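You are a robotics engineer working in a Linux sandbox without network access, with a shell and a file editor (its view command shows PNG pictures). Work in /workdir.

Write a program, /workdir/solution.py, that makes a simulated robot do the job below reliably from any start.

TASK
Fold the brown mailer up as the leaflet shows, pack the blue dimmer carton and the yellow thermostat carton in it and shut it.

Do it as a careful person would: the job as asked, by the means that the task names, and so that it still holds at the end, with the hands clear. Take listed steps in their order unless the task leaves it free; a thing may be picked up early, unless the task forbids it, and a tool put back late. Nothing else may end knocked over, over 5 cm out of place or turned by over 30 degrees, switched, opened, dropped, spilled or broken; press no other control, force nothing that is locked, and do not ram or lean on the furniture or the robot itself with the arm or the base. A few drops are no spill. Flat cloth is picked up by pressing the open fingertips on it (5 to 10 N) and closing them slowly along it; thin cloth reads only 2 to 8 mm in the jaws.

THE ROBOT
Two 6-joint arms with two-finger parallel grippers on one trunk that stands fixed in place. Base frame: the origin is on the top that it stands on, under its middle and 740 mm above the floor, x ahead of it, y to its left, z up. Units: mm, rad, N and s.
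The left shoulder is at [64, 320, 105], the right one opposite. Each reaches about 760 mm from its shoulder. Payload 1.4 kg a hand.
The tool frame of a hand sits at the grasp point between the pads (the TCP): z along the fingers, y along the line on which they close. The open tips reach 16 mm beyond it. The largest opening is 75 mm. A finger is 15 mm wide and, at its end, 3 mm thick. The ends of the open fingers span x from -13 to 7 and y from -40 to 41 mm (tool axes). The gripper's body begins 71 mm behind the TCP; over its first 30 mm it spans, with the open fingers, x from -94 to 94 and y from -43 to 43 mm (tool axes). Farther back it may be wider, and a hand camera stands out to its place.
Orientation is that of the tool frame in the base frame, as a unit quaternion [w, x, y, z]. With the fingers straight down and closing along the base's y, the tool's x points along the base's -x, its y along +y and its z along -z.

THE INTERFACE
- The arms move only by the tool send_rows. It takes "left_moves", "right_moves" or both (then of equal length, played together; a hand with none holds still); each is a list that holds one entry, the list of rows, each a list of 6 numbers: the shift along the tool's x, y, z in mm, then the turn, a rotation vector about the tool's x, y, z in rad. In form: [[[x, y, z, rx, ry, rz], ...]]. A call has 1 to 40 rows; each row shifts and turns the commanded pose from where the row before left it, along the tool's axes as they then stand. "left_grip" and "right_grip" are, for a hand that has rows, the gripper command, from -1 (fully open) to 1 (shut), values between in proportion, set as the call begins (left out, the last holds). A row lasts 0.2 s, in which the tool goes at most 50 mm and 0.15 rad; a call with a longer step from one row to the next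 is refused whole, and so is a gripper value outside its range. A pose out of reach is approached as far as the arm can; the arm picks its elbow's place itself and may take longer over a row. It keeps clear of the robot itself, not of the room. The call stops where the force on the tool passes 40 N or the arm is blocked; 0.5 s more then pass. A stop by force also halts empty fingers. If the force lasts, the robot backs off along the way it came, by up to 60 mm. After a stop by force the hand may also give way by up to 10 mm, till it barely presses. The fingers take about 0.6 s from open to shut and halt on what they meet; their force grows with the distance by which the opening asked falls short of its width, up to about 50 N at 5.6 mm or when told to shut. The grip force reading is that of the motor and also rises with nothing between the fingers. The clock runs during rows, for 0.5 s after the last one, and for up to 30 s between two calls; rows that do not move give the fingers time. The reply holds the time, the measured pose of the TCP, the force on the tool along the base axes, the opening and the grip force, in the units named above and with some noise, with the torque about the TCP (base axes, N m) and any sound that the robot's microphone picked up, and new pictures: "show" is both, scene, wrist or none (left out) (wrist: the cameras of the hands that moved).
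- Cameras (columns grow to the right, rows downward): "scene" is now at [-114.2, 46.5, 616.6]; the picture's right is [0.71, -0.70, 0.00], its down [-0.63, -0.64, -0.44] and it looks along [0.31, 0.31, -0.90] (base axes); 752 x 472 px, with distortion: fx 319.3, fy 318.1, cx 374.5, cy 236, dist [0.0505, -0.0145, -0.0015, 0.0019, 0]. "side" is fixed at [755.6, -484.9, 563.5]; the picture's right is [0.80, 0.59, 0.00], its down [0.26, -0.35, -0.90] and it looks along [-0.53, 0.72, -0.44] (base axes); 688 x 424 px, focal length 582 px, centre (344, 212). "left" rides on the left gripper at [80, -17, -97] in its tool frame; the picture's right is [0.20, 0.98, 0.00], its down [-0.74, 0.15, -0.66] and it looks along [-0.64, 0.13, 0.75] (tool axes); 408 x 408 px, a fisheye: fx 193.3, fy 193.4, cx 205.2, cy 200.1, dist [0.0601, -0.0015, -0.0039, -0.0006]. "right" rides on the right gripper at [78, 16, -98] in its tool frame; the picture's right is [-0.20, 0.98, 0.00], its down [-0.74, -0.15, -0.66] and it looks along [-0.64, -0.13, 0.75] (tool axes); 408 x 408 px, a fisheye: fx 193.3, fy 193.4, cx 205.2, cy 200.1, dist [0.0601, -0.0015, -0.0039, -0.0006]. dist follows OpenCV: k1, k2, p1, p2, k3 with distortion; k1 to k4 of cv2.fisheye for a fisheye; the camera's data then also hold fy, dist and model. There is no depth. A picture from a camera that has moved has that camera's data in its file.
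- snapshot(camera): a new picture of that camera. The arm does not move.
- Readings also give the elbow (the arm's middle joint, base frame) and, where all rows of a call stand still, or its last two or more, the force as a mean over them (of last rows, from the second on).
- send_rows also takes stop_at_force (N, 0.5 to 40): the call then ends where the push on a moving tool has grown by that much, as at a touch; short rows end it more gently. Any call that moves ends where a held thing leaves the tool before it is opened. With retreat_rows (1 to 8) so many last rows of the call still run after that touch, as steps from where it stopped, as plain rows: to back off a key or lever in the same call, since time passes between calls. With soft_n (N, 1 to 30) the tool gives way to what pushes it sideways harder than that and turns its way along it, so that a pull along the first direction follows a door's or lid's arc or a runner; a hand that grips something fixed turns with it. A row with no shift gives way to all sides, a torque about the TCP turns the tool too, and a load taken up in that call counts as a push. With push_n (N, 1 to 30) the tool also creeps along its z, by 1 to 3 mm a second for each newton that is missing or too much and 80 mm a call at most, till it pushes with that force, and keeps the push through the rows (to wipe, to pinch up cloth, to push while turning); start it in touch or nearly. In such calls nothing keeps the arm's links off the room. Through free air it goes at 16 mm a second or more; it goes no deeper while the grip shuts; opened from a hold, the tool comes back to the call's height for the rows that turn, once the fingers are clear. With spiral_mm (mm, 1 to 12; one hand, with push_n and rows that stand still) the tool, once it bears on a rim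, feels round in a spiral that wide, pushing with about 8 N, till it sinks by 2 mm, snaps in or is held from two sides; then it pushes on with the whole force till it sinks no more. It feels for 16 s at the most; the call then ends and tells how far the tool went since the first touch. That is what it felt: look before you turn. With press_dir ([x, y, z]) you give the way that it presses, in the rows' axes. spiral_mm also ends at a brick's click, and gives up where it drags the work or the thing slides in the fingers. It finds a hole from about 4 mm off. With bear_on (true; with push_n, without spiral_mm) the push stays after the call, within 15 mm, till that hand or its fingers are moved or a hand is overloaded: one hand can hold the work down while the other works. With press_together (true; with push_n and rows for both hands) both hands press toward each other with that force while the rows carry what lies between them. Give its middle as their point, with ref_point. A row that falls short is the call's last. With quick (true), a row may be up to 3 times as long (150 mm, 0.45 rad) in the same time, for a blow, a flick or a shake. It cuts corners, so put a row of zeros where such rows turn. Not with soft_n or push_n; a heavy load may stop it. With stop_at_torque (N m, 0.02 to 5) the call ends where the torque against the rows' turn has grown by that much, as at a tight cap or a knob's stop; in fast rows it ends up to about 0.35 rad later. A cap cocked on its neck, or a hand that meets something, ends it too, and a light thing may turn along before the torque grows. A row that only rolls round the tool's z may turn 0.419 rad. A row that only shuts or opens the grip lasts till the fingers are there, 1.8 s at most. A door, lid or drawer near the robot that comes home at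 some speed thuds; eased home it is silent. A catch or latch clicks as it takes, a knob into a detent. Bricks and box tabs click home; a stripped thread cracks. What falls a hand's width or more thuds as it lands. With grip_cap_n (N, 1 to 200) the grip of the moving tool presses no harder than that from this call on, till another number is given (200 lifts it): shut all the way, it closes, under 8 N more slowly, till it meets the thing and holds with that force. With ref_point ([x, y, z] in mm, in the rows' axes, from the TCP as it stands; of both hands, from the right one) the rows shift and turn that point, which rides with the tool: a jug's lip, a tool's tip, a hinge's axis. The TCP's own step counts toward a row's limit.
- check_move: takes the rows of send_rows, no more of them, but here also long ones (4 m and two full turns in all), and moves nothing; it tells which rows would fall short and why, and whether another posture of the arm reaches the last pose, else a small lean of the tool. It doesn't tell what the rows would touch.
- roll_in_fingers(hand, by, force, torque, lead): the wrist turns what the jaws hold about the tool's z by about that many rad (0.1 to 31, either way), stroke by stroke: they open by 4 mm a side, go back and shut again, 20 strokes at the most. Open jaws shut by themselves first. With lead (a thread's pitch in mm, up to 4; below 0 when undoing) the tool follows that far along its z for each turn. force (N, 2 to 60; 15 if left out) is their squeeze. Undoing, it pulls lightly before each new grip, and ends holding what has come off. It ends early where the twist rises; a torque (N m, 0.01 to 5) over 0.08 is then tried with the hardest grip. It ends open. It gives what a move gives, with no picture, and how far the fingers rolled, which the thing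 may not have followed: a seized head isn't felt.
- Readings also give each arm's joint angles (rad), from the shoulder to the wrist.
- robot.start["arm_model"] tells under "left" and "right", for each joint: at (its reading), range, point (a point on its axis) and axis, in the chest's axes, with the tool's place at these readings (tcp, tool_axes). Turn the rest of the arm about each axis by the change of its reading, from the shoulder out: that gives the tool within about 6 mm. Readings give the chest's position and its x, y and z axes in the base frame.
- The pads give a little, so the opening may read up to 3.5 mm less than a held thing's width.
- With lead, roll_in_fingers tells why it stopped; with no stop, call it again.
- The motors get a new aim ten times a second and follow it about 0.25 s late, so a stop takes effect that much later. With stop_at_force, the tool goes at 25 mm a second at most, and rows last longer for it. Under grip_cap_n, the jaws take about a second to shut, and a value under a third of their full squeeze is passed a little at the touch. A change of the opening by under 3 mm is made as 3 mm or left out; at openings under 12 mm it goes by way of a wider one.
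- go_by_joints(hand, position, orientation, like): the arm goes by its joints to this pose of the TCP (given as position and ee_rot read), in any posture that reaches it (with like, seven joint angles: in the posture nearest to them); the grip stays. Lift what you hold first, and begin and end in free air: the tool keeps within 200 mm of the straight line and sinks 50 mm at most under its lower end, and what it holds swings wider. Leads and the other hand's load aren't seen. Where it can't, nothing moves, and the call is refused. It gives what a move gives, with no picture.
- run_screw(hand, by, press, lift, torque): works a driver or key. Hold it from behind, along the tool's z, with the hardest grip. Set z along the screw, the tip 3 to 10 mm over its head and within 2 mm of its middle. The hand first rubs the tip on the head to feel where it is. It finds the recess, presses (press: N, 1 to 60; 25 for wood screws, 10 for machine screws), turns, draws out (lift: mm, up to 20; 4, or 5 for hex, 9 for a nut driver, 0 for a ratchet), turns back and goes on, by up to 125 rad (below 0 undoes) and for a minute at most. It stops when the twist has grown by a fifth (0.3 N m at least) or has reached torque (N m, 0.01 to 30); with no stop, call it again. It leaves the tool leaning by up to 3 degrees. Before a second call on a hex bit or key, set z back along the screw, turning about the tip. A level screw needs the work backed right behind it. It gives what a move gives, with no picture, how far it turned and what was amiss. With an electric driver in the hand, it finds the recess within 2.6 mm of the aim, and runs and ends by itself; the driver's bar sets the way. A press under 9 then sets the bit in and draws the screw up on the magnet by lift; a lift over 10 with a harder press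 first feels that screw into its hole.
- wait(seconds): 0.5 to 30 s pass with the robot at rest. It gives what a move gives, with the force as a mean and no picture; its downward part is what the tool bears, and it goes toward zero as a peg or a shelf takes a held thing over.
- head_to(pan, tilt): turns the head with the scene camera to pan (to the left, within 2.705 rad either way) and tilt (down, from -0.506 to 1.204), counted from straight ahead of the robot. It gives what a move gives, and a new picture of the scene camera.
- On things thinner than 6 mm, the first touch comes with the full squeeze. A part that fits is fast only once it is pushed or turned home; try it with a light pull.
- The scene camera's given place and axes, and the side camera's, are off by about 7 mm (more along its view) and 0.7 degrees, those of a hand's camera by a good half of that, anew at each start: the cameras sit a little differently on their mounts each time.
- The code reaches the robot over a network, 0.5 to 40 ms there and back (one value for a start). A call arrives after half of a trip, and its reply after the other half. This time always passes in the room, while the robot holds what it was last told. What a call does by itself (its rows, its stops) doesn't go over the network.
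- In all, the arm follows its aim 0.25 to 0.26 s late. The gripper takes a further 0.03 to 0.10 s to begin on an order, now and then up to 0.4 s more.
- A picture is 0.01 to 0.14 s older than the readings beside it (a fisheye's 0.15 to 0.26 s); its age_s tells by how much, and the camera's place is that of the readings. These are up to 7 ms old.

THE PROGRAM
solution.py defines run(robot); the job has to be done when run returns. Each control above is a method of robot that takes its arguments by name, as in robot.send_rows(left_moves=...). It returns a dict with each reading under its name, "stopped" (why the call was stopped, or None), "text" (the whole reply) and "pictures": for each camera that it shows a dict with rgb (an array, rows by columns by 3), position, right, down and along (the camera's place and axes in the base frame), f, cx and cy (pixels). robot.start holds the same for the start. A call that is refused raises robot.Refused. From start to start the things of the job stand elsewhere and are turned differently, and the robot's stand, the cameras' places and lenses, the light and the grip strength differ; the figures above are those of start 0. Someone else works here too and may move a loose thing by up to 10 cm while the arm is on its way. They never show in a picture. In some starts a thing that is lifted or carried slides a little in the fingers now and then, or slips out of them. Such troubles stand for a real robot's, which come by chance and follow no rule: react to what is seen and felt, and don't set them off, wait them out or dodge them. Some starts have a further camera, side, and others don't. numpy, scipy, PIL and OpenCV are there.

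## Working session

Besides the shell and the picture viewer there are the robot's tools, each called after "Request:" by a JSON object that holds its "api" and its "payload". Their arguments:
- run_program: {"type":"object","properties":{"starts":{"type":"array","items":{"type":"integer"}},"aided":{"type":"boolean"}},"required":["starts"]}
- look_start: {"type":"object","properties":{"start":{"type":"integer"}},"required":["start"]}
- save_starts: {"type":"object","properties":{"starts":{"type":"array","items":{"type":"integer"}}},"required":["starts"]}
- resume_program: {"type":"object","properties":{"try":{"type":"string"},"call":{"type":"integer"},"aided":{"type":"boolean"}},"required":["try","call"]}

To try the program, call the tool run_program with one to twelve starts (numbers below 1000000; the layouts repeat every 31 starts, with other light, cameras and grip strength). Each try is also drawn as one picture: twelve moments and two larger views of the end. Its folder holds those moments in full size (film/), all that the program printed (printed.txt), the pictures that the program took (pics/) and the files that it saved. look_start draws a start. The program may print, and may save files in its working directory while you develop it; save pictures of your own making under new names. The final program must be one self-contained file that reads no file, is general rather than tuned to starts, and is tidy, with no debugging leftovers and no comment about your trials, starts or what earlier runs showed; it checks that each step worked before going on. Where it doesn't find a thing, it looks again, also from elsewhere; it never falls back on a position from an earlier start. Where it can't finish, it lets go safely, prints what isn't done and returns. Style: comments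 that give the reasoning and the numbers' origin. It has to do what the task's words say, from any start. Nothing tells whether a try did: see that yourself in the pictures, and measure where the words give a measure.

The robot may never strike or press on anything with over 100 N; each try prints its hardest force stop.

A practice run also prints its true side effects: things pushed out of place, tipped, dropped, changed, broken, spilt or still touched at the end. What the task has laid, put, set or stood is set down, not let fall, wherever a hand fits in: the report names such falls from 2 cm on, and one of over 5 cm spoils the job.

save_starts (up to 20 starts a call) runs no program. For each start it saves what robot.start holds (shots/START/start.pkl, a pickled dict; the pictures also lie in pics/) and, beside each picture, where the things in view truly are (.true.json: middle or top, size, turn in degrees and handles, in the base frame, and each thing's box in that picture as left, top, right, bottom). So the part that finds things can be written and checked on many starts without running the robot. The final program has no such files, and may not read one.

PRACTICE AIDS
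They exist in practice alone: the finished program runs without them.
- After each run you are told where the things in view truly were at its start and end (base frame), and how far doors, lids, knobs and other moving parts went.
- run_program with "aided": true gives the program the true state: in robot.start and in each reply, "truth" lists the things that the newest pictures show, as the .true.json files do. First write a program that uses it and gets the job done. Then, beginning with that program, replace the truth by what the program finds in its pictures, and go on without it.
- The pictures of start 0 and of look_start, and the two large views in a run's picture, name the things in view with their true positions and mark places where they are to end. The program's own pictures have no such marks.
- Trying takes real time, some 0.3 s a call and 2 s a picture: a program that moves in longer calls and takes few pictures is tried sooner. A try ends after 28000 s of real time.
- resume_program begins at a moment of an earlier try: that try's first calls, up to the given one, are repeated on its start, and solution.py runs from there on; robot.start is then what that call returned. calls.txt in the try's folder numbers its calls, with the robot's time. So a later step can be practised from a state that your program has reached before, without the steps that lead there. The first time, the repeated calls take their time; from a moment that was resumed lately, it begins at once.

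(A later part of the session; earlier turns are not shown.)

```bash
cd /workdir; ls; wc -l src/*; cat src/j_job*
```

```text
__pycache__
b.sh
dev
fin.py
o.sh
pics
runs
shots
solution.py
src
start0
tmp
   270 src/a_geom.py
   106 src/b2_model.py
   192 src/b3_see.py
   131 src/b4_room.py
   119 src/b_flat.py
   322 src/c_arm.py
    80 src/d_cal.py
    71 src/e_drag.py
   317 src/f_fold.py
   211 src/g_side.py
    53 src/h_pack.py
   163 src/i_lid.py
   420 src/j_job.py
  2455 total


# ------------------------------------------------------------------ the job

# The mailer's poses that leave the joints most room: lid to one side while the walls are raised, then away from the robot.
SIDEWAYS = (vec(285, -15, 196 * RAD), vec(285, 15, -16 * RAD))
FACING = (vec(295, 0, -90 * RAD),)
PARKS = ((230, 400), (200, 470), (330, 450), (120, 520), (300, 330))      # ahead and aside
HEAD = vec(-100, 0, 617)
EASY = .3                                # strain that is not worth moving the mailer for


def apart(a, b):
    """How much two poses of the mailer differ, on the scale of strain: 200 mm or 60 degrees count as one."""
    return np.linalg.norm(a[:2] - b[:2]) / 200 + abs(wrap(a[2] - b[2])) / (60 * RAD)


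class Step:
    """A part of the job: how it is done, how to tell that it is, and where. Its place has to suit all that is `rehearsed`."""

    def __init__(self, name, act, done, places=FACING, rehearsed=None, needed=True):
        self.name, self.act, self.done, self.places, self.needed = name, act, done, places, needed
        self.rehearsed, self.tried_at = rehearsed or [act], []

    def is_open(self, mailer):
        return not self.done(mailer) and (self.needed or len(self.tried_at) < 2)

    def dislike(self, pose):
        """How far a pose is from the ideal; a place where the step has failed more than once counts as farther."""
        failures = sum(np.exp(-(apart(pose, tried) / .25) ** 2) for tried in self.tried_at)
        return min(apart(pose, ideal) for ideal in self.places) / 2 + .4 * max(failures - 1, 0)


class Job:
    def __init__(self, robot):
        self.body = Body(robot)
        self.survey = Survey(self.body)
        self.cartons = [Carton('blue', 'dimmer', (50, 75, 22), 27), Carton('yellow', 'thermostat', (42, 62, 18), -35)]
        self.mailer = self.room = self.obstacles = None
        self.left_to_do = ['find the mailer']

    # -- looking

    def know(self, mailer):
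        self.mailer = mailer
        around = [self.room] + [carton for carton in self.cartons if not (carton.packed or carton.lies_in(mailer) or self.holder(carton))]
        self.body.things = around + [mailer]
        self.obstacles = cKDTree(as_balls(around)[:, :3])

    def holder(self, carton):
        return next((arm for arm in self.body.arms if arm.load is carton), None)

    def others(self):
        """What else may look like card."""
        return self.room.patches

    def park(self, arms, showing, choice=0):
        """Take arms aside, to where they hide least of some points from the head; a later choice takes them elsewhere."""
        things, rays = as_balls(self.body.things), showing - HEAD
        rays /= np.linalg.norm(rays, axis=1)[:, None]
        for arm in sorted(arms, key=lambda arm: -arm.pose()[0][2]):           # the upper hand is the freer one
            options = []
            for k, place in enumerate(PARKS):
                pose = parked(arm, *place)
                balls = arm.balls(arm.nearest(pose)[0], 75)
                to = balls[:, :3] - HEAD
                hidden = (rays @ to.T > np.sqrt((to ** 2).sum(1) - balls[:, 3] ** 2)).any(1).mean()
                options.append((hidden + max(0, 1 - gap_between(balls, things) / 30) + .01 * k, pose))
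            options.sort(key=lambda option: option[0])
            pose = options[min(choice, len(options) - 1)][1]
            if np.linalg.norm(arm.aim()[0] - pose[0]) > 10:
                self.body.travel(arm, pose, None if arm.load else 75)

    def look(self, before=None):
        """See where and how the mailer stands, beginning from what is expected, and from what it was `before`."""
        guesses, found = [self.mailer], []
        for choice in range(3):
            try:
                self.park(self.body.arms, self.mailer.cloud(), choice)
            except Trouble as trouble:
                self.recover(trouble)
            view = self.body.head_view()
            if before or any(self.mailer.angles.values()):
                mailer, sighting = see_mailer(view, guesses, self.others())
            else:                                                        # nothing has been folded yet
                mailer, sighting = follow_mailer(view, find_blank([view]) or self.mailer, self.others())
            doubt, shown = sighting.doubt(mailer)
            found.append((doubt + max(0, .6 - shown), mailer))
            self.body.seen(mailer, doubt, shown)
            if found[-1][0] < .03:
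                break
            guesses = [mailer, before or self.mailer]
        doubt, mailer = min(found, key=lambda pair: pair[0])
        if doubt > .15:
            raise Trouble('the mailer cannot be made out')
        self.know(mailer)

    def glance(self):
        """A picture past the arms, and the mailer where it lies in it; None if too little of it shows."""
        view = self.body.head_view()
        mailer, sighting = follow_mailer(view, self.mailer, self.others())
        doubt, shown = sighting.doubt(mailer)
        self.body.seen(mailer, doubt, shown)
        return view, mailer if doubt < .05 and shown > .35 else None

    def check_unmoved(self):
        """The hands follow a small shift of the mailer. After a larger one (20 mm or 6 degrees) they have to begin anew."""
        mailer = self.glance()[1]
        if mailer:
            before, self.mailer.pose = self.mailer.pose, mailer.pose
            if apart(before, mailer.pose) > .1:
                raise Trouble('the mailer has been moved')

    def look_round(self):
        """Find the blank and what stands round it. The arms hide a part, so the head looks again once they are aside."""
        def views():
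            return [self.body.head_view(pan) for pan in (1, -1, 0)]

        first = views()
        blank = find_blank(first) or find_blank([self.body.head_view(pan) for pan in (1.8, .5, -.5, -1.8)])
        if not blank:
            raise Trouble('the mailer is nowhere to be seen')
        self.room = Room(first, [blank])
        self.know(blank)
        self.calibrate(range(3))
        for view in first:
            view.R, view.t = remounted(view.given, self.body.head_shift)
        second = views()
        self.room = Room(first + second, [follow_mailer(first[-1], blank, ())[0], self.mailer])
        for carton in self.cartons:
            any(carton.find(view, self.room.area(), self.room, self.mailer) for view in second + first)
        self.know(self.mailer)

    def calibrate(self, numbers):
        """Picture the blank with both hands, and with the head before and after, to be sure that it has lain still."""
        for _ in range(3):
            self.park(self.body.arms, self.mailer.cloud())
            self.know(self.glance()[1] or self.mailer)
            shots = {arm: [] for arm in self.body.arms}
            for arm in self.body.arms:
                for number in numbers:
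                    pose = survey_pose(arm, self.mailer, number)
                    if self.strain([lambda body, _: body.travel(arm, pose, 75)], 1, lying=False) < 1:
                        self.body.travel(arm, pose, 75)
                        shots[arm].append((self.body.hand_view(arm), arm.joints()))
                self.park([arm], self.mailer.cloud())
            view, mailer = self.glance()
            if mailer and apart(mailer.pose, self.mailer.pose) < .02:
                self.mailer.pose = self.survey.enter(mailer.pose, view, shots)
                self.body.surveyed(self.survey)
                if min(map(self.survey.count, self.body.arms)) >= 2 * len(self.survey.poses):
                    return
                numbers = [number + len(numbers) for number in numbers]
            elif not mailer:
                self.look()
        if min(map(self.survey.count, self.body.arms)) < 2:
            raise Trouble('the hands\' cameras cannot make out the blank')

    # -- finding the mailer a place

    def strain(self, acts, limit, pose=None, lying=True):
        """Rehearse acts with the mailer at a pose; gives infinity once the strain passes the limit."""
        mailer, rehearsal = self.mailer.copy(), Rehearsal(self.body, self.room, self.obstacles, limit)
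        mailer.pose = mailer.pose if pose is None else pose
        try:
            for act in acts:
                if lying:
                    rehearsal.lay(mailer)
                act(rehearsal, mailer)
        except Trouble:
            return np.inf
        return max(rehearsal.strain, EASY)

    def best_place(self, step, limit):
        """The mailer's pose for a step that costs least in strain and in distance from the ideal, if under the limit."""
        grid = np.mgrid[-90:61:15, -240:241:20, -40:41:10].reshape(3, -1).T * (1, 1, RAD)
        ease = 40 if self.mailer.angles['back'] < 15 else 4               # a standing lid leaves little to slide the mailer by
        turns = [abs(wrap(ideal[2] - self.mailer.pose[2])) / ease for ideal in step.places]
        options = [(step.dislike(ideal + off) + turn - min(turns), ideal + off) for ideal, turn in zip(step.places, turns) for off in grid]
        best = None
        for distance, pose in sorted(options, key=lambda option: option[0]):
            if distance + EASY >= limit:
                break
            cost = distance + self.strain(step.rehearsed, limit - distance, pose)
            if cost < limit:
                best, limit = pose, cost
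        return best, limit

    def way_to(self, goal):
        """Poses that lead the mailer to a goal, by a detour if else it would sweep things or tip off the table."""
        start, shape = self.mailer.pose, within(self.mailer.pose, self.mailer.cloud())

        def cost(corners):
            total = 0
            for a, b in zip([start] + corners, corners):
                count = int(apart(a, b) * 8) + 1
                for cloud in (placed(between(a, b, u), shape) for u in np.arange(1, count + 1) / count):
                    posts = (cdist(cloud[cloud[:, 2] > 20], POSTS[:, :3]) - POSTS[:, 3]).min(initial=99)     # a lid would box an arm in
                    gaps = self.obstacles.query(cloud, distance_upper_bound=30)[0]
                    near, tipping = 30 - min(gaps.min(), posts / 2.5, 30), max(0, 35 - self.room.support([cloud.mean(0)]))
                    total += (1 + (near / 8) ** 2 + (tipping / 8) ** 2 + (gaps < 10).sum()) * apart(a, b) / count
            return total

        straight = cost([goal])
        if straight > 1.5 * apart(start, goal) + .3:
            offsets = np.mgrid[-60:61:30, -120:121:30, :1].reshape(3, -1).T
            ways = [[between(start, goal, u) + off, goal] for u in (0, .5, 1) for off in offsets[::2]]
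            # Or it is taken to where there is room to turn it on the spot.
            ways += [[np.r_[spot[:2], start[2]], np.r_[spot[:2], goal[2]], goal] for spot in between(start, goal, .5) + offsets]
            way = min(ways, key=cost)
            if cost(way) < .8 * straight:
                return [corner for corner in way[:-1] if apart(corner, start) > .1] + [goal]
        return [goal]

    def slide(self, goal, failures):
        """One stroke of both hands toward a pose. They slip a little, so it aims a little farther; after a failure, less far."""
        start, angles = self.mailer.pose, self.mailer.angles
        points = [p for p in PRESS_POINTS if (p[1] < 0 or angles['back'] < 15) and (p[1] > -59 or angles['front'] < 15)]
        for u in (1.15, .7, .5, .35, .25, .15)[failures:]:
            for paths in islice(plan_strokes(self.body, self.room, points, start, between(start, goal, u)), 30):
                if self.strain([partial(stroke, paths=paths)], .6, lying=False) < np.inf:
                    self.body.last_look = self.check_unmoved
                    self.mailer.pose = between(start, goal, .8 * u * stroke(self.body, self.mailer, paths))
                    mailer = self.glance()[1]
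                    return self.know(mailer) if mailer else self.look()
        raise Trouble('the hands cannot slide the blank')

    def carry(self, corners):
        """Take the mailer along a way, or as much of it as one hand can do."""
        corners = [self.mailer.pose] + corners
        way = [between(a, b, u) for a, b in zip(corners, corners[1:]) for u in np.linspace(0, 1, int(apart(a, b) * 5) + 2)[1:]]
        for count in (len(way), len(way) // 2 + 1, len(way) // 4 + 1):
            acts = [partial(carry, way=way[:count], arm=arm, side=side, x=x)
                    for arm in self.body.arms if not arm.load for side in (arm.side, -arm.side) for x in (45, 0, -45)]
            strains = [self.strain([act], 1.2, lying=False) for act in acts]
            if min(strains) < np.inf:
                return self.perform(acts[np.argmin(strains)])
        raise Trouble('no hand can move the box')

    def place(self, step):
        """Move the mailer till it lies well for a step."""
        def cost():
            return self.strain(step.rehearsed, 1.7) + step.dislike(self.mailer.pose)

        if len(self.mailer.locked) == 2 and self.mailer.angles['lid'] > 22:         # a lowered lid leaves no wall to take it by
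            return
        margin = .15 if self.mailer.angles['front'] > 50 else .25        # carrying is exact, sliding is not
        goal, least = self.best_place(step, min(cost() - margin, 2.5))
        self.body.planned(step, cost(), goal, least)
        failures = 0
        for moves in range(9 if goal is not None else 0):
            try:
                way = self.way_to(goal)
                self.carry(way) if self.mailer.angles['front'] > 50 else self.slide(way[0], failures)
            except Trouble as trouble:
                failures += 1
                self.recover(trouble)
                self.look()
            if cost() < least + margin + .03 * moves or failures > 3:
                break
            if apart(self.mailer.pose, goal) < .1:                       # it is there, but its flaps stand otherwise than was thought
                goal, least = self.best_place(step, min(cost() - margin, 2.5))
                if goal is None or apart(self.mailer.pose, goal) < .06 and cost() < np.inf:
                    break
        if cost() == np.inf:
            raise Trouble(f'there is no room to {step.name}')

    # -- doing

    def recover(self, trouble):
        """Let go of the mailer and back off, the upper hand first: the lower one keeps it from springing away."""
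        print('Backing off:', trouble)
        self.body.last_look = None
        for arm in sorted(self.body.arms, key=lambda arm: -arm.pose()[0][2]):
            if arm.load and not self.body.holds(arm, arm.load.size[0] - 6):
                arm.load = None
            point, R = arm.pose()
            if point[2] < 100 or self.mailer and gap_between(arm.balls(), as_balls([self.mailer])) < 5:
                with suppress(Trouble):
                    self.body.move({arm: (point, R)}, rest=3)
                    if not arm.load:
                        self.body.move({arm: (point, R)}, rest=2, grip={arm: min(arm.opening + 20, 75)}, grip_cap_n=200)
                with suppress(Trouble):
                    self.body.move({arm: (point - 55 * R[:, 2] + 10 * UP, R)}, step=15)

    def perform(self, act):
        before, self.body.last_look = self.mailer.copy(), self.check_unmoved
        try:
            act(self.body, self.mailer)
        except Trouble as trouble:
            self.recover(trouble)
        self.body.last_look = None
        self.look(before)

    def find_carton(self, carton):
        """Look for a carton with the head, and tell whether it was found."""
        pan = 0 if carton.pose is None else np.arctan2(carton.pose[1], carton.pose[0] - HEAD[0])
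        for choice, pans in enumerate(([pan], [pan, 1, -1], [0, 1.8, -1.8])):
            self.park(self.body.arms, carton.cloud() if carton.pose is not None else self.mailer.cloud(), choice)
            if any(carton.find(self.body.head_view(pan), self.room.area(), self.room, self.mailer) for pan in pans):
                self.know(self.mailer)
                return True
        return False

    def fetch(self, carton):
        """Pick a carton up. The lid may hide it from the head; the hand's own camera has the last word on where it lies."""
        seen = False
        for _ in range(3):
            if not (seen or self.find_carton(carton)) and carton.pose is None:
                break
            hand = choose_grasp(self.body, carton)
            arm, expected = hand.arm, carton.pose
            hand.reach(vec(0, 0, 92 if carton.foot == 3 else 62), carton.grasp, min(carton.size[0] + 26, 75))
            around = placed(expected, [(130 * cosd(a), 130 * sind(a), 20) for a in range(0, 360, 45)])
            if seen := carton.find(self.body.hand_view(arm), around, self.room, self.mailer):
                carton.pose[2] = expected[2] + wrap(2 * (carton.pose[2] - expected[2])) / 2
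                self.body.carton_seen(carton, expected)
                if apart(carton.pose, expected) < .3:
                    return take_carton(hand, carton)
        raise Trouble(f'the {carton.name} cannot be found')

    def pack(self, carton, body, mailer):
        arm = self.holder(carton)
        if not arm:
            body.last_look = None
            self.fetch(carton)
            arm, body.last_look = self.holder(carton), self.check_unmoved
        self.know(mailer)
        hand, berth = Hand(body, arm, mailer, 1), vec(carton.berth, 3, 3)
        hand.reach(berth + vec(0, -9, 95), PACKING, None)
        if not body.holds(arm, carton.size[0] - 6):
            raise Trouble(f'the {carton.name} has slipped out')
        set_down(hand, berth, PACKING)
        carton.pose = np.r_[placed(mailer.pose, berth)[:2], mailer.pose[2]]
        carton.packed = self.find_carton(carton) and carton.lies_in(mailer)

    def stages(self):
        """The leaflet's steps. Within a stage, one that has come undone is done again."""
        def past(angle, *names):
            return lambda mailer: all(mailer.angles[name] > angle for name in names)

        def creased(side):
            return lambda mailer: sum(mailer.angles[name] for name in side_creases(side)[2:]) > 72

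        def ears_in(side):                                               # a creased side wall hides all but an ear that is left outside
            return lambda mailer: past(5 if creased(side)(mailer) else 55, *side_creases(side)[:2])(mailer)

        def locked(side):
            return lambda mailer: side in mailer.locked

        def over_box(body, mailer):
            for arm in body.arms:
                body.lay(mailer)
                Hand(body, arm, mailer, 1).reach(vec(0, -6, 98), PACKING)

        def floor_lifted(body, mailer):
            for angle in (12, 25, 39) if mailer.angles['back'] < 28 else ():
                body.lay(mailer.copy({'floor': angle, 'back': angle}))

        yield [Step('raise the back wall', raise_back_wall, past(62, 'back'), SIDEWAYS, [floor_lifted, raise_back_wall, raise_front_wall]),
               Step('raise the front wall', raise_front_wall, past(62, 'front'), SIDEWAYS),
               Step('press the front wall home', raise_front_wall, past(78, 'front'), SIDEWAYS, needed=False)]
        # The side that has less room comes first: creased, it is shorter.
        sides = sorted((1, -1), key=lambda side: self.obstacles.query(vec(295, -200 * side, 0))[0])
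        word = {1: 'right', -1: 'left'}
        yield ([Step(f'fold the {word[s]} ears in', partial(fold_ears, side=s), ears_in(s)) for s in sides]
               + [Step(f'crease the {word[s]} side wall', partial(crease_side, side=s), creased(s)) for s in sides]
               + [Step('right the long walls', partial(right_walls, side=sides[1]), past(77, 'front', 'back'), needed=False)]
               + [Step(f'roll the {word[s]} side wall over', partial(roll_side, side=s), locked(s)) for s in sides])
        yield [Step(f'pack the {carton.name}', partial(self.pack, carton), lambda _, carton=carton: carton.packed, rehearsed=[over_box])
               for carton in self.cartons]
        yield [Step('fold the wings and the tuck', fold_lid_flaps, past(75, 'wing+', 'wing-'))]
        # Left to itself the lid springs back to under 55 degrees; only a tuck that is inside the front wall holds it lower.
        yield [Step('lower the lid', lower_lid, past(22, 'lid'), rehearsed=[lower_lid, tuck_in, press_shut]),
               Step('tuck the lid in', tuck_in, past(57, 'lid')), Step('press the lid shut', press_shut, past(84, 'lid'))]

    def do(self):
        self.look_round()
        self.left_to_do = [step.name for stage in self.stages() for step in stage if step.needed]
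        self.place(next(self.stages())[0])
        self.calibrate(range(3, 6))                                      # again, now that the blank lies where the hands will work
        self.work()

    def work(self):
        """Go through the steps; each is done till the pictures show that it has worked, five times at the most."""
        stages = list(self.stages())
        for k, stage in enumerate(stages):
            while step := next((step for step in stage if step.is_open(self.mailer)), None):
                self.left_to_do = [step.name for step in stage if step.needed and step.is_open(self.mailer)]
                self.left_to_do += [step.name for later in stages[k + 1:] for step in later if step.needed]
                if len(step.tried_at) == 5:
                    raise Trouble(f'could not {step.name}')
                if step.tried_at:
                    print('Once more:', step.name)
                self.place(step)
                step.tried_at.append(self.mailer.pose)
                self.body.begin(step)
                self.perform(step.act)

    def give_up(self, trouble):
        """Put back what is held and take the hands away."""
        self.recover(trouble)
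        for arm in self.body.arms:
            with suppress(Trouble):
                if arm.load:
                    hand = Hand(self.body, arm, arm.load, 1)
                    hand.reach(90 * UP, arm.load.grasp, None)
                    set_down(hand, arm.load.foot * UP, arm.load.grasp)
                if self.mailer:
                    self.park([arm], self.mailer.cloud())
        print('Not done:', '; '.join(self.left_to_do))


def run(robot):
    job = Job(robot)
    try:
        job.do()
        print('The mailer is folded, packed and shut.')
    except Exception as trouble:                                         # whatever has gone wrong, the hands have to let go
        job.give_up(trouble)
```

```bash
cd /workdir; cat src/h_pack*; cat src/i_lid*
```

```text
# ------------------------------------------------------------------ packing

PACKING = (0, None, -90, 25)             # pitched, so that the hand's plate clears the standing lid


def choose_grasp(body, carton):
    """The hand that takes a carton. Close to a shoulder its camera leaves no room to pitch it as for packing; the carton
    is then carried aslant, and swivels level between the pads as it is set down."""
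    options = []
    for arm, carton.pose, pitch in product(body.arms, (carton.pose, carton.pose + (0, 0, np.pi)), (25, 12, 0, -12)):
        attitude = (0, None, -90, pitch)
        poses = [Hand(body, arm, carton, 1).pose(z * UP, attitude) for z in (0, 62)]
        joints, leans = zip(*map(arm.nearest, poses))
        gap = min(gap_between(arm.balls(q, 75), body.other(arm).balls()) for q in joints)
        cost = max(leans) - .3 * pitch * RAD - .1 * min(arm.room(poses), .3) + max(0, 60 - gap) / 100
        options.append((cost, arm, carton.pose, attitude))
    _, arm, carton.pose, carton.grasp = min(options, key=lambda option: option[0])
    return Hand(body, arm, carton, 1)


def take_carton(hand, carton):
    """Grip a carton across its width, 2 mm over what it stands on; that is felt, since it tells how low to set it down."""
    body, low, grasp = hand.body, vec(0, 0, carton.foot + 3), carton.grasp
    hand.follow((low + 42 * UP, grasp), step=15)
    body.touch({hand.arm: hand.pose(low, grasp)}, known=False)
    low = low + hand.miss(low, grasp)[2] * UP
    body.note('landed')
    if low[2] > carton.foot + 15:
        raise Trouble(f'the fingers came down on the {carton.name}')
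    hand.go((low + 2 * UP, grasp), rest=0)
    hand.go((low + 2 * UP, grasp), opening=0, rest=7, grip_cap_n=25)
    body.note('gripped')
    if not body.holds(hand.arm, carton.size[0] - 6):
        raise Trouble(f'the fingers missed the {carton.name}')
    hand.arm.load = carton
    hand.go((vec(0, 0, 92 if carton.foot == 3 else 55), grasp), step=15)


def set_down(hand, point, attitude):
    """Lower the hand's carton till it stands at a point, and let go of it."""
    carton, low = hand.arm.load, point + 5 * UP
    lag = hand.follow((low + 76 * UP, attitude), (low + 28 * UP, attitude), step=15) * (1, 1, 0)
    if hand.miss(low + 28 * UP, attitude)[2] < 11:                    # held lightly, it swivels level
        hand.go((low + lag - 5 * UP, attitude), step=6, rest=3, opening=0, grip_cap_n=8)
    hand.body.note('set')
    if hand.miss(low, attitude)[2] > 14:
        hand.go((low + 85 * UP, attitude), step=15, opening=0, grip_cap_n=25)
        raise Trouble(f'the {carton.name} does not go down')
    hand.go((low + lag - 2 * UP, attitude), opening=carton.size[0] + 9, rest=4, grip_cap_n=200)
    hand.arm.load = None
    hand.go((low + vec(0, -8, 88), attitude), step=18)


# ------------------------------------------------------------------ the lid

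# Where the creased tuck rests. Much flatter, a push on it would lower the lid rather than bend it; near 90 degrees it would
# lack the spring against the front wall that alone keeps the lid shut.
TUCK = 71


def on_lid(panel, x, y, z=MID, wing=0, **angles):
    """A point of the flat blank, and the turn of its panel, once the box stands and the lid's creases are at `angles`."""
    R, t = panel_frames({'back': 89, 'wing+': wing, **angles})[panel]
    return R @ vec(x, y, z) + t, R


def from_the_side(slant):
    """Tool axes, on the flat blank, of jaws that come in along X; by `slant` they point toward the box."""
    return rot_z(slant * RAD) @ vec([0, 0, -1], [-1, 0, 0], [0, 1, 0])


def together(hands, *waypoints, opening=None, **options):
    """Take both hands through the same waypoints, mirrored; a list gives each hand its own."""
    if opening is not None:
        options['grip'] = {hand.arm: opening for hand in hands}
    hands[0].body.move({hand.arm: [hand.pose(*(w[k] if isinstance(w, list) else w)) for w in waypoints]
                        for k, hand in enumerate(hands)}, **options)


def on_wing(wing, x=104):
    point, R = on_lid('wing+', x, 178 + (x - 104) * .33, wing=wing)
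    return point, R @ from_the_side(18)


def take_wing(hand):
    angle = min(hand.mailer.angles['wing' + SIGN[hand.side]], 60)
    hand.reach(*on_wing(angle, 165), 55)
    hand.go(on_wing(angle), step=15)
    hand.grip(*on_wing(angle), 'wing')


def crease_tuck(hand):
    """Twist the tuck over from the side, so far that it rests at TUCK."""
    def gripped(angle, x=54):
        point, R = on_lid('tuck', x, 263, tuck=angle)
        return point, R @ from_the_side(2)

    hand.reach(*gripped(0, 102), 60)
    hand.go(gripped(0), step=15)
    hand.grip(*gripped(0), 'tuck')
    hand.go(*((*gripped(a), -3 * UP) for a in np.linspace(0, TUCK / .58, 6)), step=10, rest=SET)
    hand.body.note('twisted')
    hand.go(*(gripped(TUCK + a) for a in (35, 18, 2)), step=10)
    hand.go(gripped(TUCK + 2), opening=36, rest=2)
    hand.go(gripped(TUCK + 2, 100))
    hand.mailer.angles['tuck'] = TUCK


def fold_wings(hands, flat):
    """Fold each wing flat on to the lid, from where it springs back to square. The other hand holds the box."""
    def astride(x, ahead, push=0):
        point, R = on_lid('lid', x, 178, MID + ahead)
        return point, R @ from_the_side(12), vec(-push, 0, -1)

    body = hands[0].body
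    for hand in sorted(hands, key=lambda hand: hand in flat):
        if hand in flat:
            hand.go(*((*on_wing(a), -1.5 * UP) for a in (30, 60, 85, 110, 85, 58)), step=12)
            hand.go(on_wing(56), opening=30, rest=2)
            hand.go(on_wing(56, 160), (vec(150, 10, 135), on_wing(25)[1]), astride(140, 5)[:2], step=18, rest=0)
        else:
            hand.reach(*astride(140, 5)[:2], 50)
        body.note('released')
        for x, ahead, opening, push in ((110, 5, 50, 0), (85, 5, 50, 3), (65, 5, 50, 4), (50, 8, 36, 4), (45, 6, 20, 2), (45, 1.5, 0, 0)):
            hand.go(astride(x, ahead, push), opening=opening, step=8, rest=2)
        body.note('pinched')
    body.wait(5)
    together(hands, astride(45, 8), opening=36, rest=2)
    together(hands, astride(70, 5), astride(125, 5), step=12)
    body.note('wings done')
    hands[0].mailer.angles.update({'wing+': 95, 'wing-': 95})


def fold_lid_flaps(body, mailer):
    hands = [hand_at(body, mailer, side) for side in (1, -1)]
    flat = [hand for hand in hands if mailer.angles['wing' + SIGN[hand.side]] < 75]
    for hand in flat[::-1]:
        if hand is hands[0] and mailer.angles['tuck'] < 35:
            crease_tuck(hand)
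        take_wing(hand)
    fold_wings(hands, flat)


def lower_lid(body, mailer):
    """Break the lid's crease, which takes the wings inside the walls. The fingers' straight edge lies across the lid's
    corner and slides on it, so that the push is too steep to shift the box."""
    hand, across = hand_at(body, mailer, 1), (62, 140, -40, 0)

    def on_corner(lid, above=0):
        R = tool(*across[:3])
        return on_lid('lid', 20, 236.2, 0, lid=lid)[0] + (15 + lid / 4) * R[:, 2] - 6 * R[:, 0] + above * UP, across

    hand.reach(*on_corner(0, 25))
    hand.go(*((*on_corner(lid), vec(0, -.4, -1) * force) for lid, force in ((3, 3), (15, 5), (26, 5), (36, 4), (46, 3))), step=8)
    hand.body.note('lid 46')
    hand.go((*on_corner(54), vec(0, 0, -2)), step=8, rest=SET)
    hand.body.note('lid 54')
    hand.go(on_corner(45, 10), on_corner(33, 30), step=10)
    mailer.angles['lid'] = 34


def tuck_in(body, mailer):
    """Straddle the corner of lid and tuck. The front finger bends the tuck till it clears the front wall, the rear one
    brings the lid down. The box is too light to bend the tuck against, so the other hand stands behind it."""
    def wedge(lid, tuck, radius, push=0, above=0, lag=0):
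        front, rear = on_lid('tuck', 5, 236.2 + radius, 0, lid=lid, tuck=tuck)[0], on_lid('lid', 5, 201, 0, lid=lid)[0]
        R = rot([np.arctan2(*(rear - front)[:0:-1]), 0, 0]) @ tool(45, 180, 0)
        return ((front + rear) / 2 - 6 * R[:, 0] - above * R[:, 2] + lag, R, vec(0, push, 0)), np.linalg.norm(front - rear)

    hand, stop = (hand_at(body, mailer, side) for side in (1, -1))
    behind, leaning = vec(15, 64, 46), rot([-20 * RAD, 0, 0]) @ tool(50, 180, 0)
    stop.reach(behind + vec(20, 25, 25), leaning)
    stop.go((behind, leaning), step=10)
    first, lag = mailer.angles['lid'], np.zeros(3)
    (point, R, _), width = wedge(first, TUCK, 52, above=30)
    hand.reach(point, R, width)
    hand.go(wedge(first, TUCK, 52)[0], wedge(first + 4, TUCK + 3, 52, .5)[0], step=8)
    hand.body.note('seated')
    # The tuck's edge passes the front wall's top at 62 degrees of the lid, and has to be bent to 102 by then.
    for lid, tuck, radius, push in ((41, 86, 51, 1.5), (46, 102, 47, 2.5), (52, 117, 42, 3), (60, 117, 38, 3), (68, 113, 34, 2.5),
                                    (74, 111, 32, 2), (77, 109, 27, 2)):
        lid = max(lid, first + 4)
        waypoint, width = wedge(lid, tuck, radius, push, lag=lag)
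        together((hand, stop), [waypoint, (behind, leaning, vec(0, -push, 0))], grip={hand.arm: width}, step=6, rest=2)
        miss = hand.miss(*wedge(lid, tuck, radius)[0][:2])
        hand.body.note(f'wedge {lid:.0f} {tuck} {miss}')
        if miss[1] > 12:
            break                                                     # the front finger has slipped over the corner
        if tuck > 110:                                                # the soft arm falls short by some 10 mm
            lag -= .8 * np.clip(miss, -12, 12) * (1, 0, 1)
    else:
        body.wait(4)
    together((hand, stop), [wedge(lid, tuck, radius, above=2, lag=lag)[0], (behind + vec(0, 5, 0), leaning)],
             grip={hand.arm: width + 18}, step=8)
    hand.body.note('let go')
    hand.go(wedge(lid - 8, tuck, radius + 3, above=2)[0], step=10)    # while it presses on the lid, it would drag the box along
    together((hand, stop), [wedge(lid - 8, tuck, radius + 3, above=55)[0], (behind + vec(60, 25, 60), leaning)], step=12)
    mailer.angles.update({'lid': 70, 'tuck': 105} if lid > 70 else {'lid': first, 'tuck': TUCK})


def press_shut(body, mailer):
    """Press the lid home and hold it till its crease has set."""
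    hand, upright = hand_at(body, mailer, 1), (10, 160, -60, 0)

    def on_top(lid, force=0, above=0):
        return on_lid('lid', 5, 215, -2, lid=lid)[0] + above * UP, upright, -force * UP

    lid = mailer.angles['lid']
    hand.reach(*on_top(lid, above=25)[:2])
    hand.go(on_top(lid), on_top(82, 6), on_top(90, 12), step=6, rest=SET)
    hand.body.note('pressed')
    hand.go(on_top(90), on_top(90, above=10), step=3, rest=0)
    hand.go(on_top(90, above=55))
    mailer.angles.update(lid=90, tuck=91)
```

```bash
cd /workdir; cut -c1-190 runs/101_start177/out.txt | grep -v "^   [0-9]* t[0-9]* seen\|^survey" | grep -n -i -B12 -A4 "came down" | head -120
```

```text
42-423 t998 seen [294.  43.] -90 d0.000 s0.88 e[2.2 0.9] -0.1 f89 b89 fe-88 be-84 o-13 t-45(68) i-31(6) L[1]
43-== 423 t998 roll the left side wall over #1
44-431       outer up: l [-95.1 -12.1  56.5] e[-4.3  3.7 -4.6] F[-3.5  2.3 -0.5] w0 r [91.8 -9.7 36.3] e[-20.6  24.7  28.3] F[ 0.4 -0.2  9.4] w8 | M[292.0, 44.0] -90.0 t1 fw=90 lbe=90 lfe=90 li
45-434       up: l [-79.8 -13.   61.9] e[-8.6  2.2 -3.9] F[-6.2  2.5  3.1] w40 r [92.1 -9.7 36.3] e[-20.3  24.7  28.3] F[ 0.5 -0.6 10. ] w8 | M[292.0, 44.0] -90.0 t0 fw=90 lbe=90 lfe=90 liw=6 l
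46-  !! call 436 roll the left side wall over: stopped in row 5 (left hand): the held thing left the tool; the commanded pose is now the measured one
47-  !! call 444 roll the left side wall over: stopped in row 3 (left hand): the held thing left the tool; the commanded pose is now the measured one
48-  ~~ call 451 roll the left side wall over: heard: click, click
49-451       stroked: l [-91.1 -17.1   5.4] e[ 6.7  4.6 19.7] F[-1.5 -2.2 14.6] w9 r [ 90.6 -11.   36.1] e[-16.8  25.4  28.1] F[ 0.4  0.4 11. ] w8 | M[294.0, 39.0] -90.0 t0 fw=90 lbe=90 lfe=90 
50-461 t1070 seen [296.  40.] -91 d0.000 s0.87 e[2.3 0.8] -0.6 f88 b89 L[-1, 1]
51-   plan pack the blue dimmer carton: here 0.40 cpu180
52-== 461 t1070 pack the blue dimmer carton #1
53-   carton blue [ 243.9 -170.5] 301 foot8 w50.0 vs head [-2.3 -0.7  7.1] [-0.1 -1.5]
54:## Backing off: the fingers came down on the blue dimmer carton
55-472 t1088 seen [297.  40.] -91 d0.001 s0.86 e[2.6 1. ] -0.5 f88 b89 L[-1, 1]
56-## Once more: pack the blue dimmer carton
57-   plan pack the blue dimmer carton: here 0.40 cpu184
58-== 472 t1088 pack the blue dimmer carton #2
59-   carton blue [ 244.1 -170.9] 300 foot8 w50.0 vs head [-2.6 -0.8  6.9] [ 0.1 -1.9]
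60:## Backing off: the fingers came down on the blue dimmer carton
61-483 t1107 seen [296.  40.] -90 d0.001 s0.86 e[2.5 1. ] -0.5 f88 b89 L[-1, 1]
62-## Once more: pack the blue dimmer carton
63-   plan pack the blue dimmer carton: here 0.80 -> [ 295.   20. -100.] 0.43 cpu187
64-492 t1126 seen [295.  22.] -100 d0.000 s0.86 e[2.6 0.5] 0.1 f88 b89 L[-1, 1]
65-== 492 t1126 pack the blue dimmer carton #3
66-   carton blue [ 244.8 -170.4] 301 foot8 w50.0 vs head [-2.  -0.7  6.8] [-0.2 -1.4]
67:## Backing off: the fingers came down on the blue dimmer carton
68-503 t1144 seen [294.  22.] -100 d0.001 s0.86 e[2.4 0.6] 0.1 f88 b89 L[-1, 1]
69-## Once more: pack the blue dimmer carton
70-   plan pack the blue dimmer carton: here 0.74 -> [250.  40. -90.] 0.45 cpu195
71-512 t1165 seen [249.  40.] -90 d0.000 s0.87 e[2.1 0.5] 0.3 f88 b89 L[-1, 1]
```

```bash
cd /workdir; grep -n "landed\|gripped" runs/101_start177/out.txt | cut -c1-330; ls runs/101_start177/pics | sed -n 1,200p | tr '\n' ' '; ls runs/101_start177/film; sed -n 462,475p runs/101_start177/calls.txt | cut -c1-260; sed -n 512,524p runs/101_start177/calls.txt | cut -c1-260
```

```text
68:381       gripped ears: l [-92.4   3.5  19.8] e[-0.7  0.5 -0.7] F[-0.7 -0.2 -0.9] w12 r [211.1 -11.1  37.2] e[1.  0.5 2.2] F[0.2 0.  0.8] w0 | M[321.0, 96.0] -82.0 t0 bw=86 fw=91 lbe=82 lfe=84 liw=6 low=12 lwt=68 riw=13 row=14 rwt=66
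000_left.json 000_left.png 000_right.json 000_right.png 000_scene.json 000_scene.png 000_side.json 000_side.png 001_scene.json 001_scene.png 002_scene.json 002_scene.png 003_scene.json 003_scene.png 006_scene.json 006_scene.png 008_left.json 008_left.png 011_left.json 011_left.png 013_left.json 013_left.png 017_right.json 017_right.png 020_right.json 020_right.png 022_right.json 022_right.png 025_scene.json 025_scene.png 026_scene.json 026_scene.png 027_scene.json 027_scene.png 028_scene.json 028_scene.png 032_scene.json 032_scene.png 040_scene.json 040_scene.png 044_scene.json 044_scene.png 053_scene.json 053_scene.png 056_scene.json 056_scene.png 064_scene.json 064_scene.png 067_scene.json 067_scene.png 075_scene.json 075_scene.png 078_scene.json 078_scene.png 086_scene.json 086_scene.png 089_scene.json 089_scene.png 097_scene.json 097_scene.png 100_scene.json 100_scene.png 107_scene.json 107_scene.png 110_scene.json 110_scene.png 112_left.json 112_left.png 114_left.json 114_left.png 117_left.json 117_left.png 120_right.json 120_right.png 122_right.json 122_right.png 125_right.json 125_right.png 127_scene.json 127_scene.png 131_scene.json 131_scene.png 171_scene.json 171_scene.png 176_scene.json 176_scene.png 183_scene.json 183_scene.png 186_scene.json 186_scene.png 208_scene.json 208_scene.png 211_scene.json 211_scene.png 218_scene.json 218_scene.png 221_scene.json 221_scene.png 252_scene.json 252_scene.png 254_scene.json 254_scene.png 261_scene.json 261_scene.png 264_scene.json 264_scene.png 292_scene.json 292_scene.png 294_scene.json 294_scene.png 301_scene.json 301_scene.png 304_scene.json 304_scene.png 339_scene.json 339_scene.png 341_scene.json 341_scene.png 348_scene.json 348_scene.png 351_scene.json 351_scene.png 382_scene.json 382_scene.png 384_scene.json 384_scene.png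 391_scene.json 391_scene.png 394_scene.json 394_scene.png 405_scene.json 405_scene.png 408_scene.json 408_scene.png 447_scene.json 447_scene.png 449_scene.json 449_scene.png 456_scene.json 456_scene.png 459_scene.json 459_scene.png 495_scene.json 495_scene.png 496_scene.json 496_scene.png 498_right.json 498_right.png 506_scene.json 506_scene.png 507_scene.json 507_scene.png 509_right.json 509_right.png 517_scene.json 517_scene.png 519_scene.json 519_scene.png 526_scene.json 526_scene.png 527_scene.json 527_scene.png 529_right.json 529_right.png 537_scene.json 537_scene.png 539_scene.json 539_scene.png 546_scene.json 546_scene.png 547_scene.json 547_scene.png 549_right.json 549_right.png 557_scene.json 557_scene.png 564_scene.json 564_scene.png 565_scene.json 565_scene.png 566_scene.json 566_scene.png 568_right.json 568_right.png 576_scene.json 576_scene.png 583_scene.json 583_scene.png 584_scene.json 584_scene.png 586_scene.json 586_scene.png 593_scene.json 593_scene.png 595_scene.json 595_scene.png 633_scene.json 633_scene.png 635_scene.json 635_scene.png 00_0s.png
01_154s.png
02_419s.png
03_743s.png
04_902s.png
05_1074s.png
06_1165s.png
07_1200s.png
08_1240s.png
09_1342s.png
10_1400s.png
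11_1466s.png
462 1074.4 s head_to
463 1076.5 s send_rows
464 1076.5 s snapshot
465 1077.6 s send_rows
466 1078.8 s send_rows
467 1080.5 s send_rows
468 1082.0 s send_rows
469 1083.1 s send_rows
470 1084.8 s send_rows
471 1086.8 s send_rows
472 1088.0 s head_to
473 1093.0 s head_to
474 1095.1 s send_rows
475 1095.1 s snapshot
512 1165.0 s head_to
513 1169.3 s head_to
514 1171.4 s send_rows
515 1171.4 s snapshot
516 1172.3 s send_rows
517 1173.5 s send_rows
518 1175.2 s send_rows
519 1175.9 s send_rows
520 1179.2 s send_rows
521 1180.5 s send_rows
522 1183.2 s send_rows
523 1184.6 s head_to
524 1185.9 s send_rows
```

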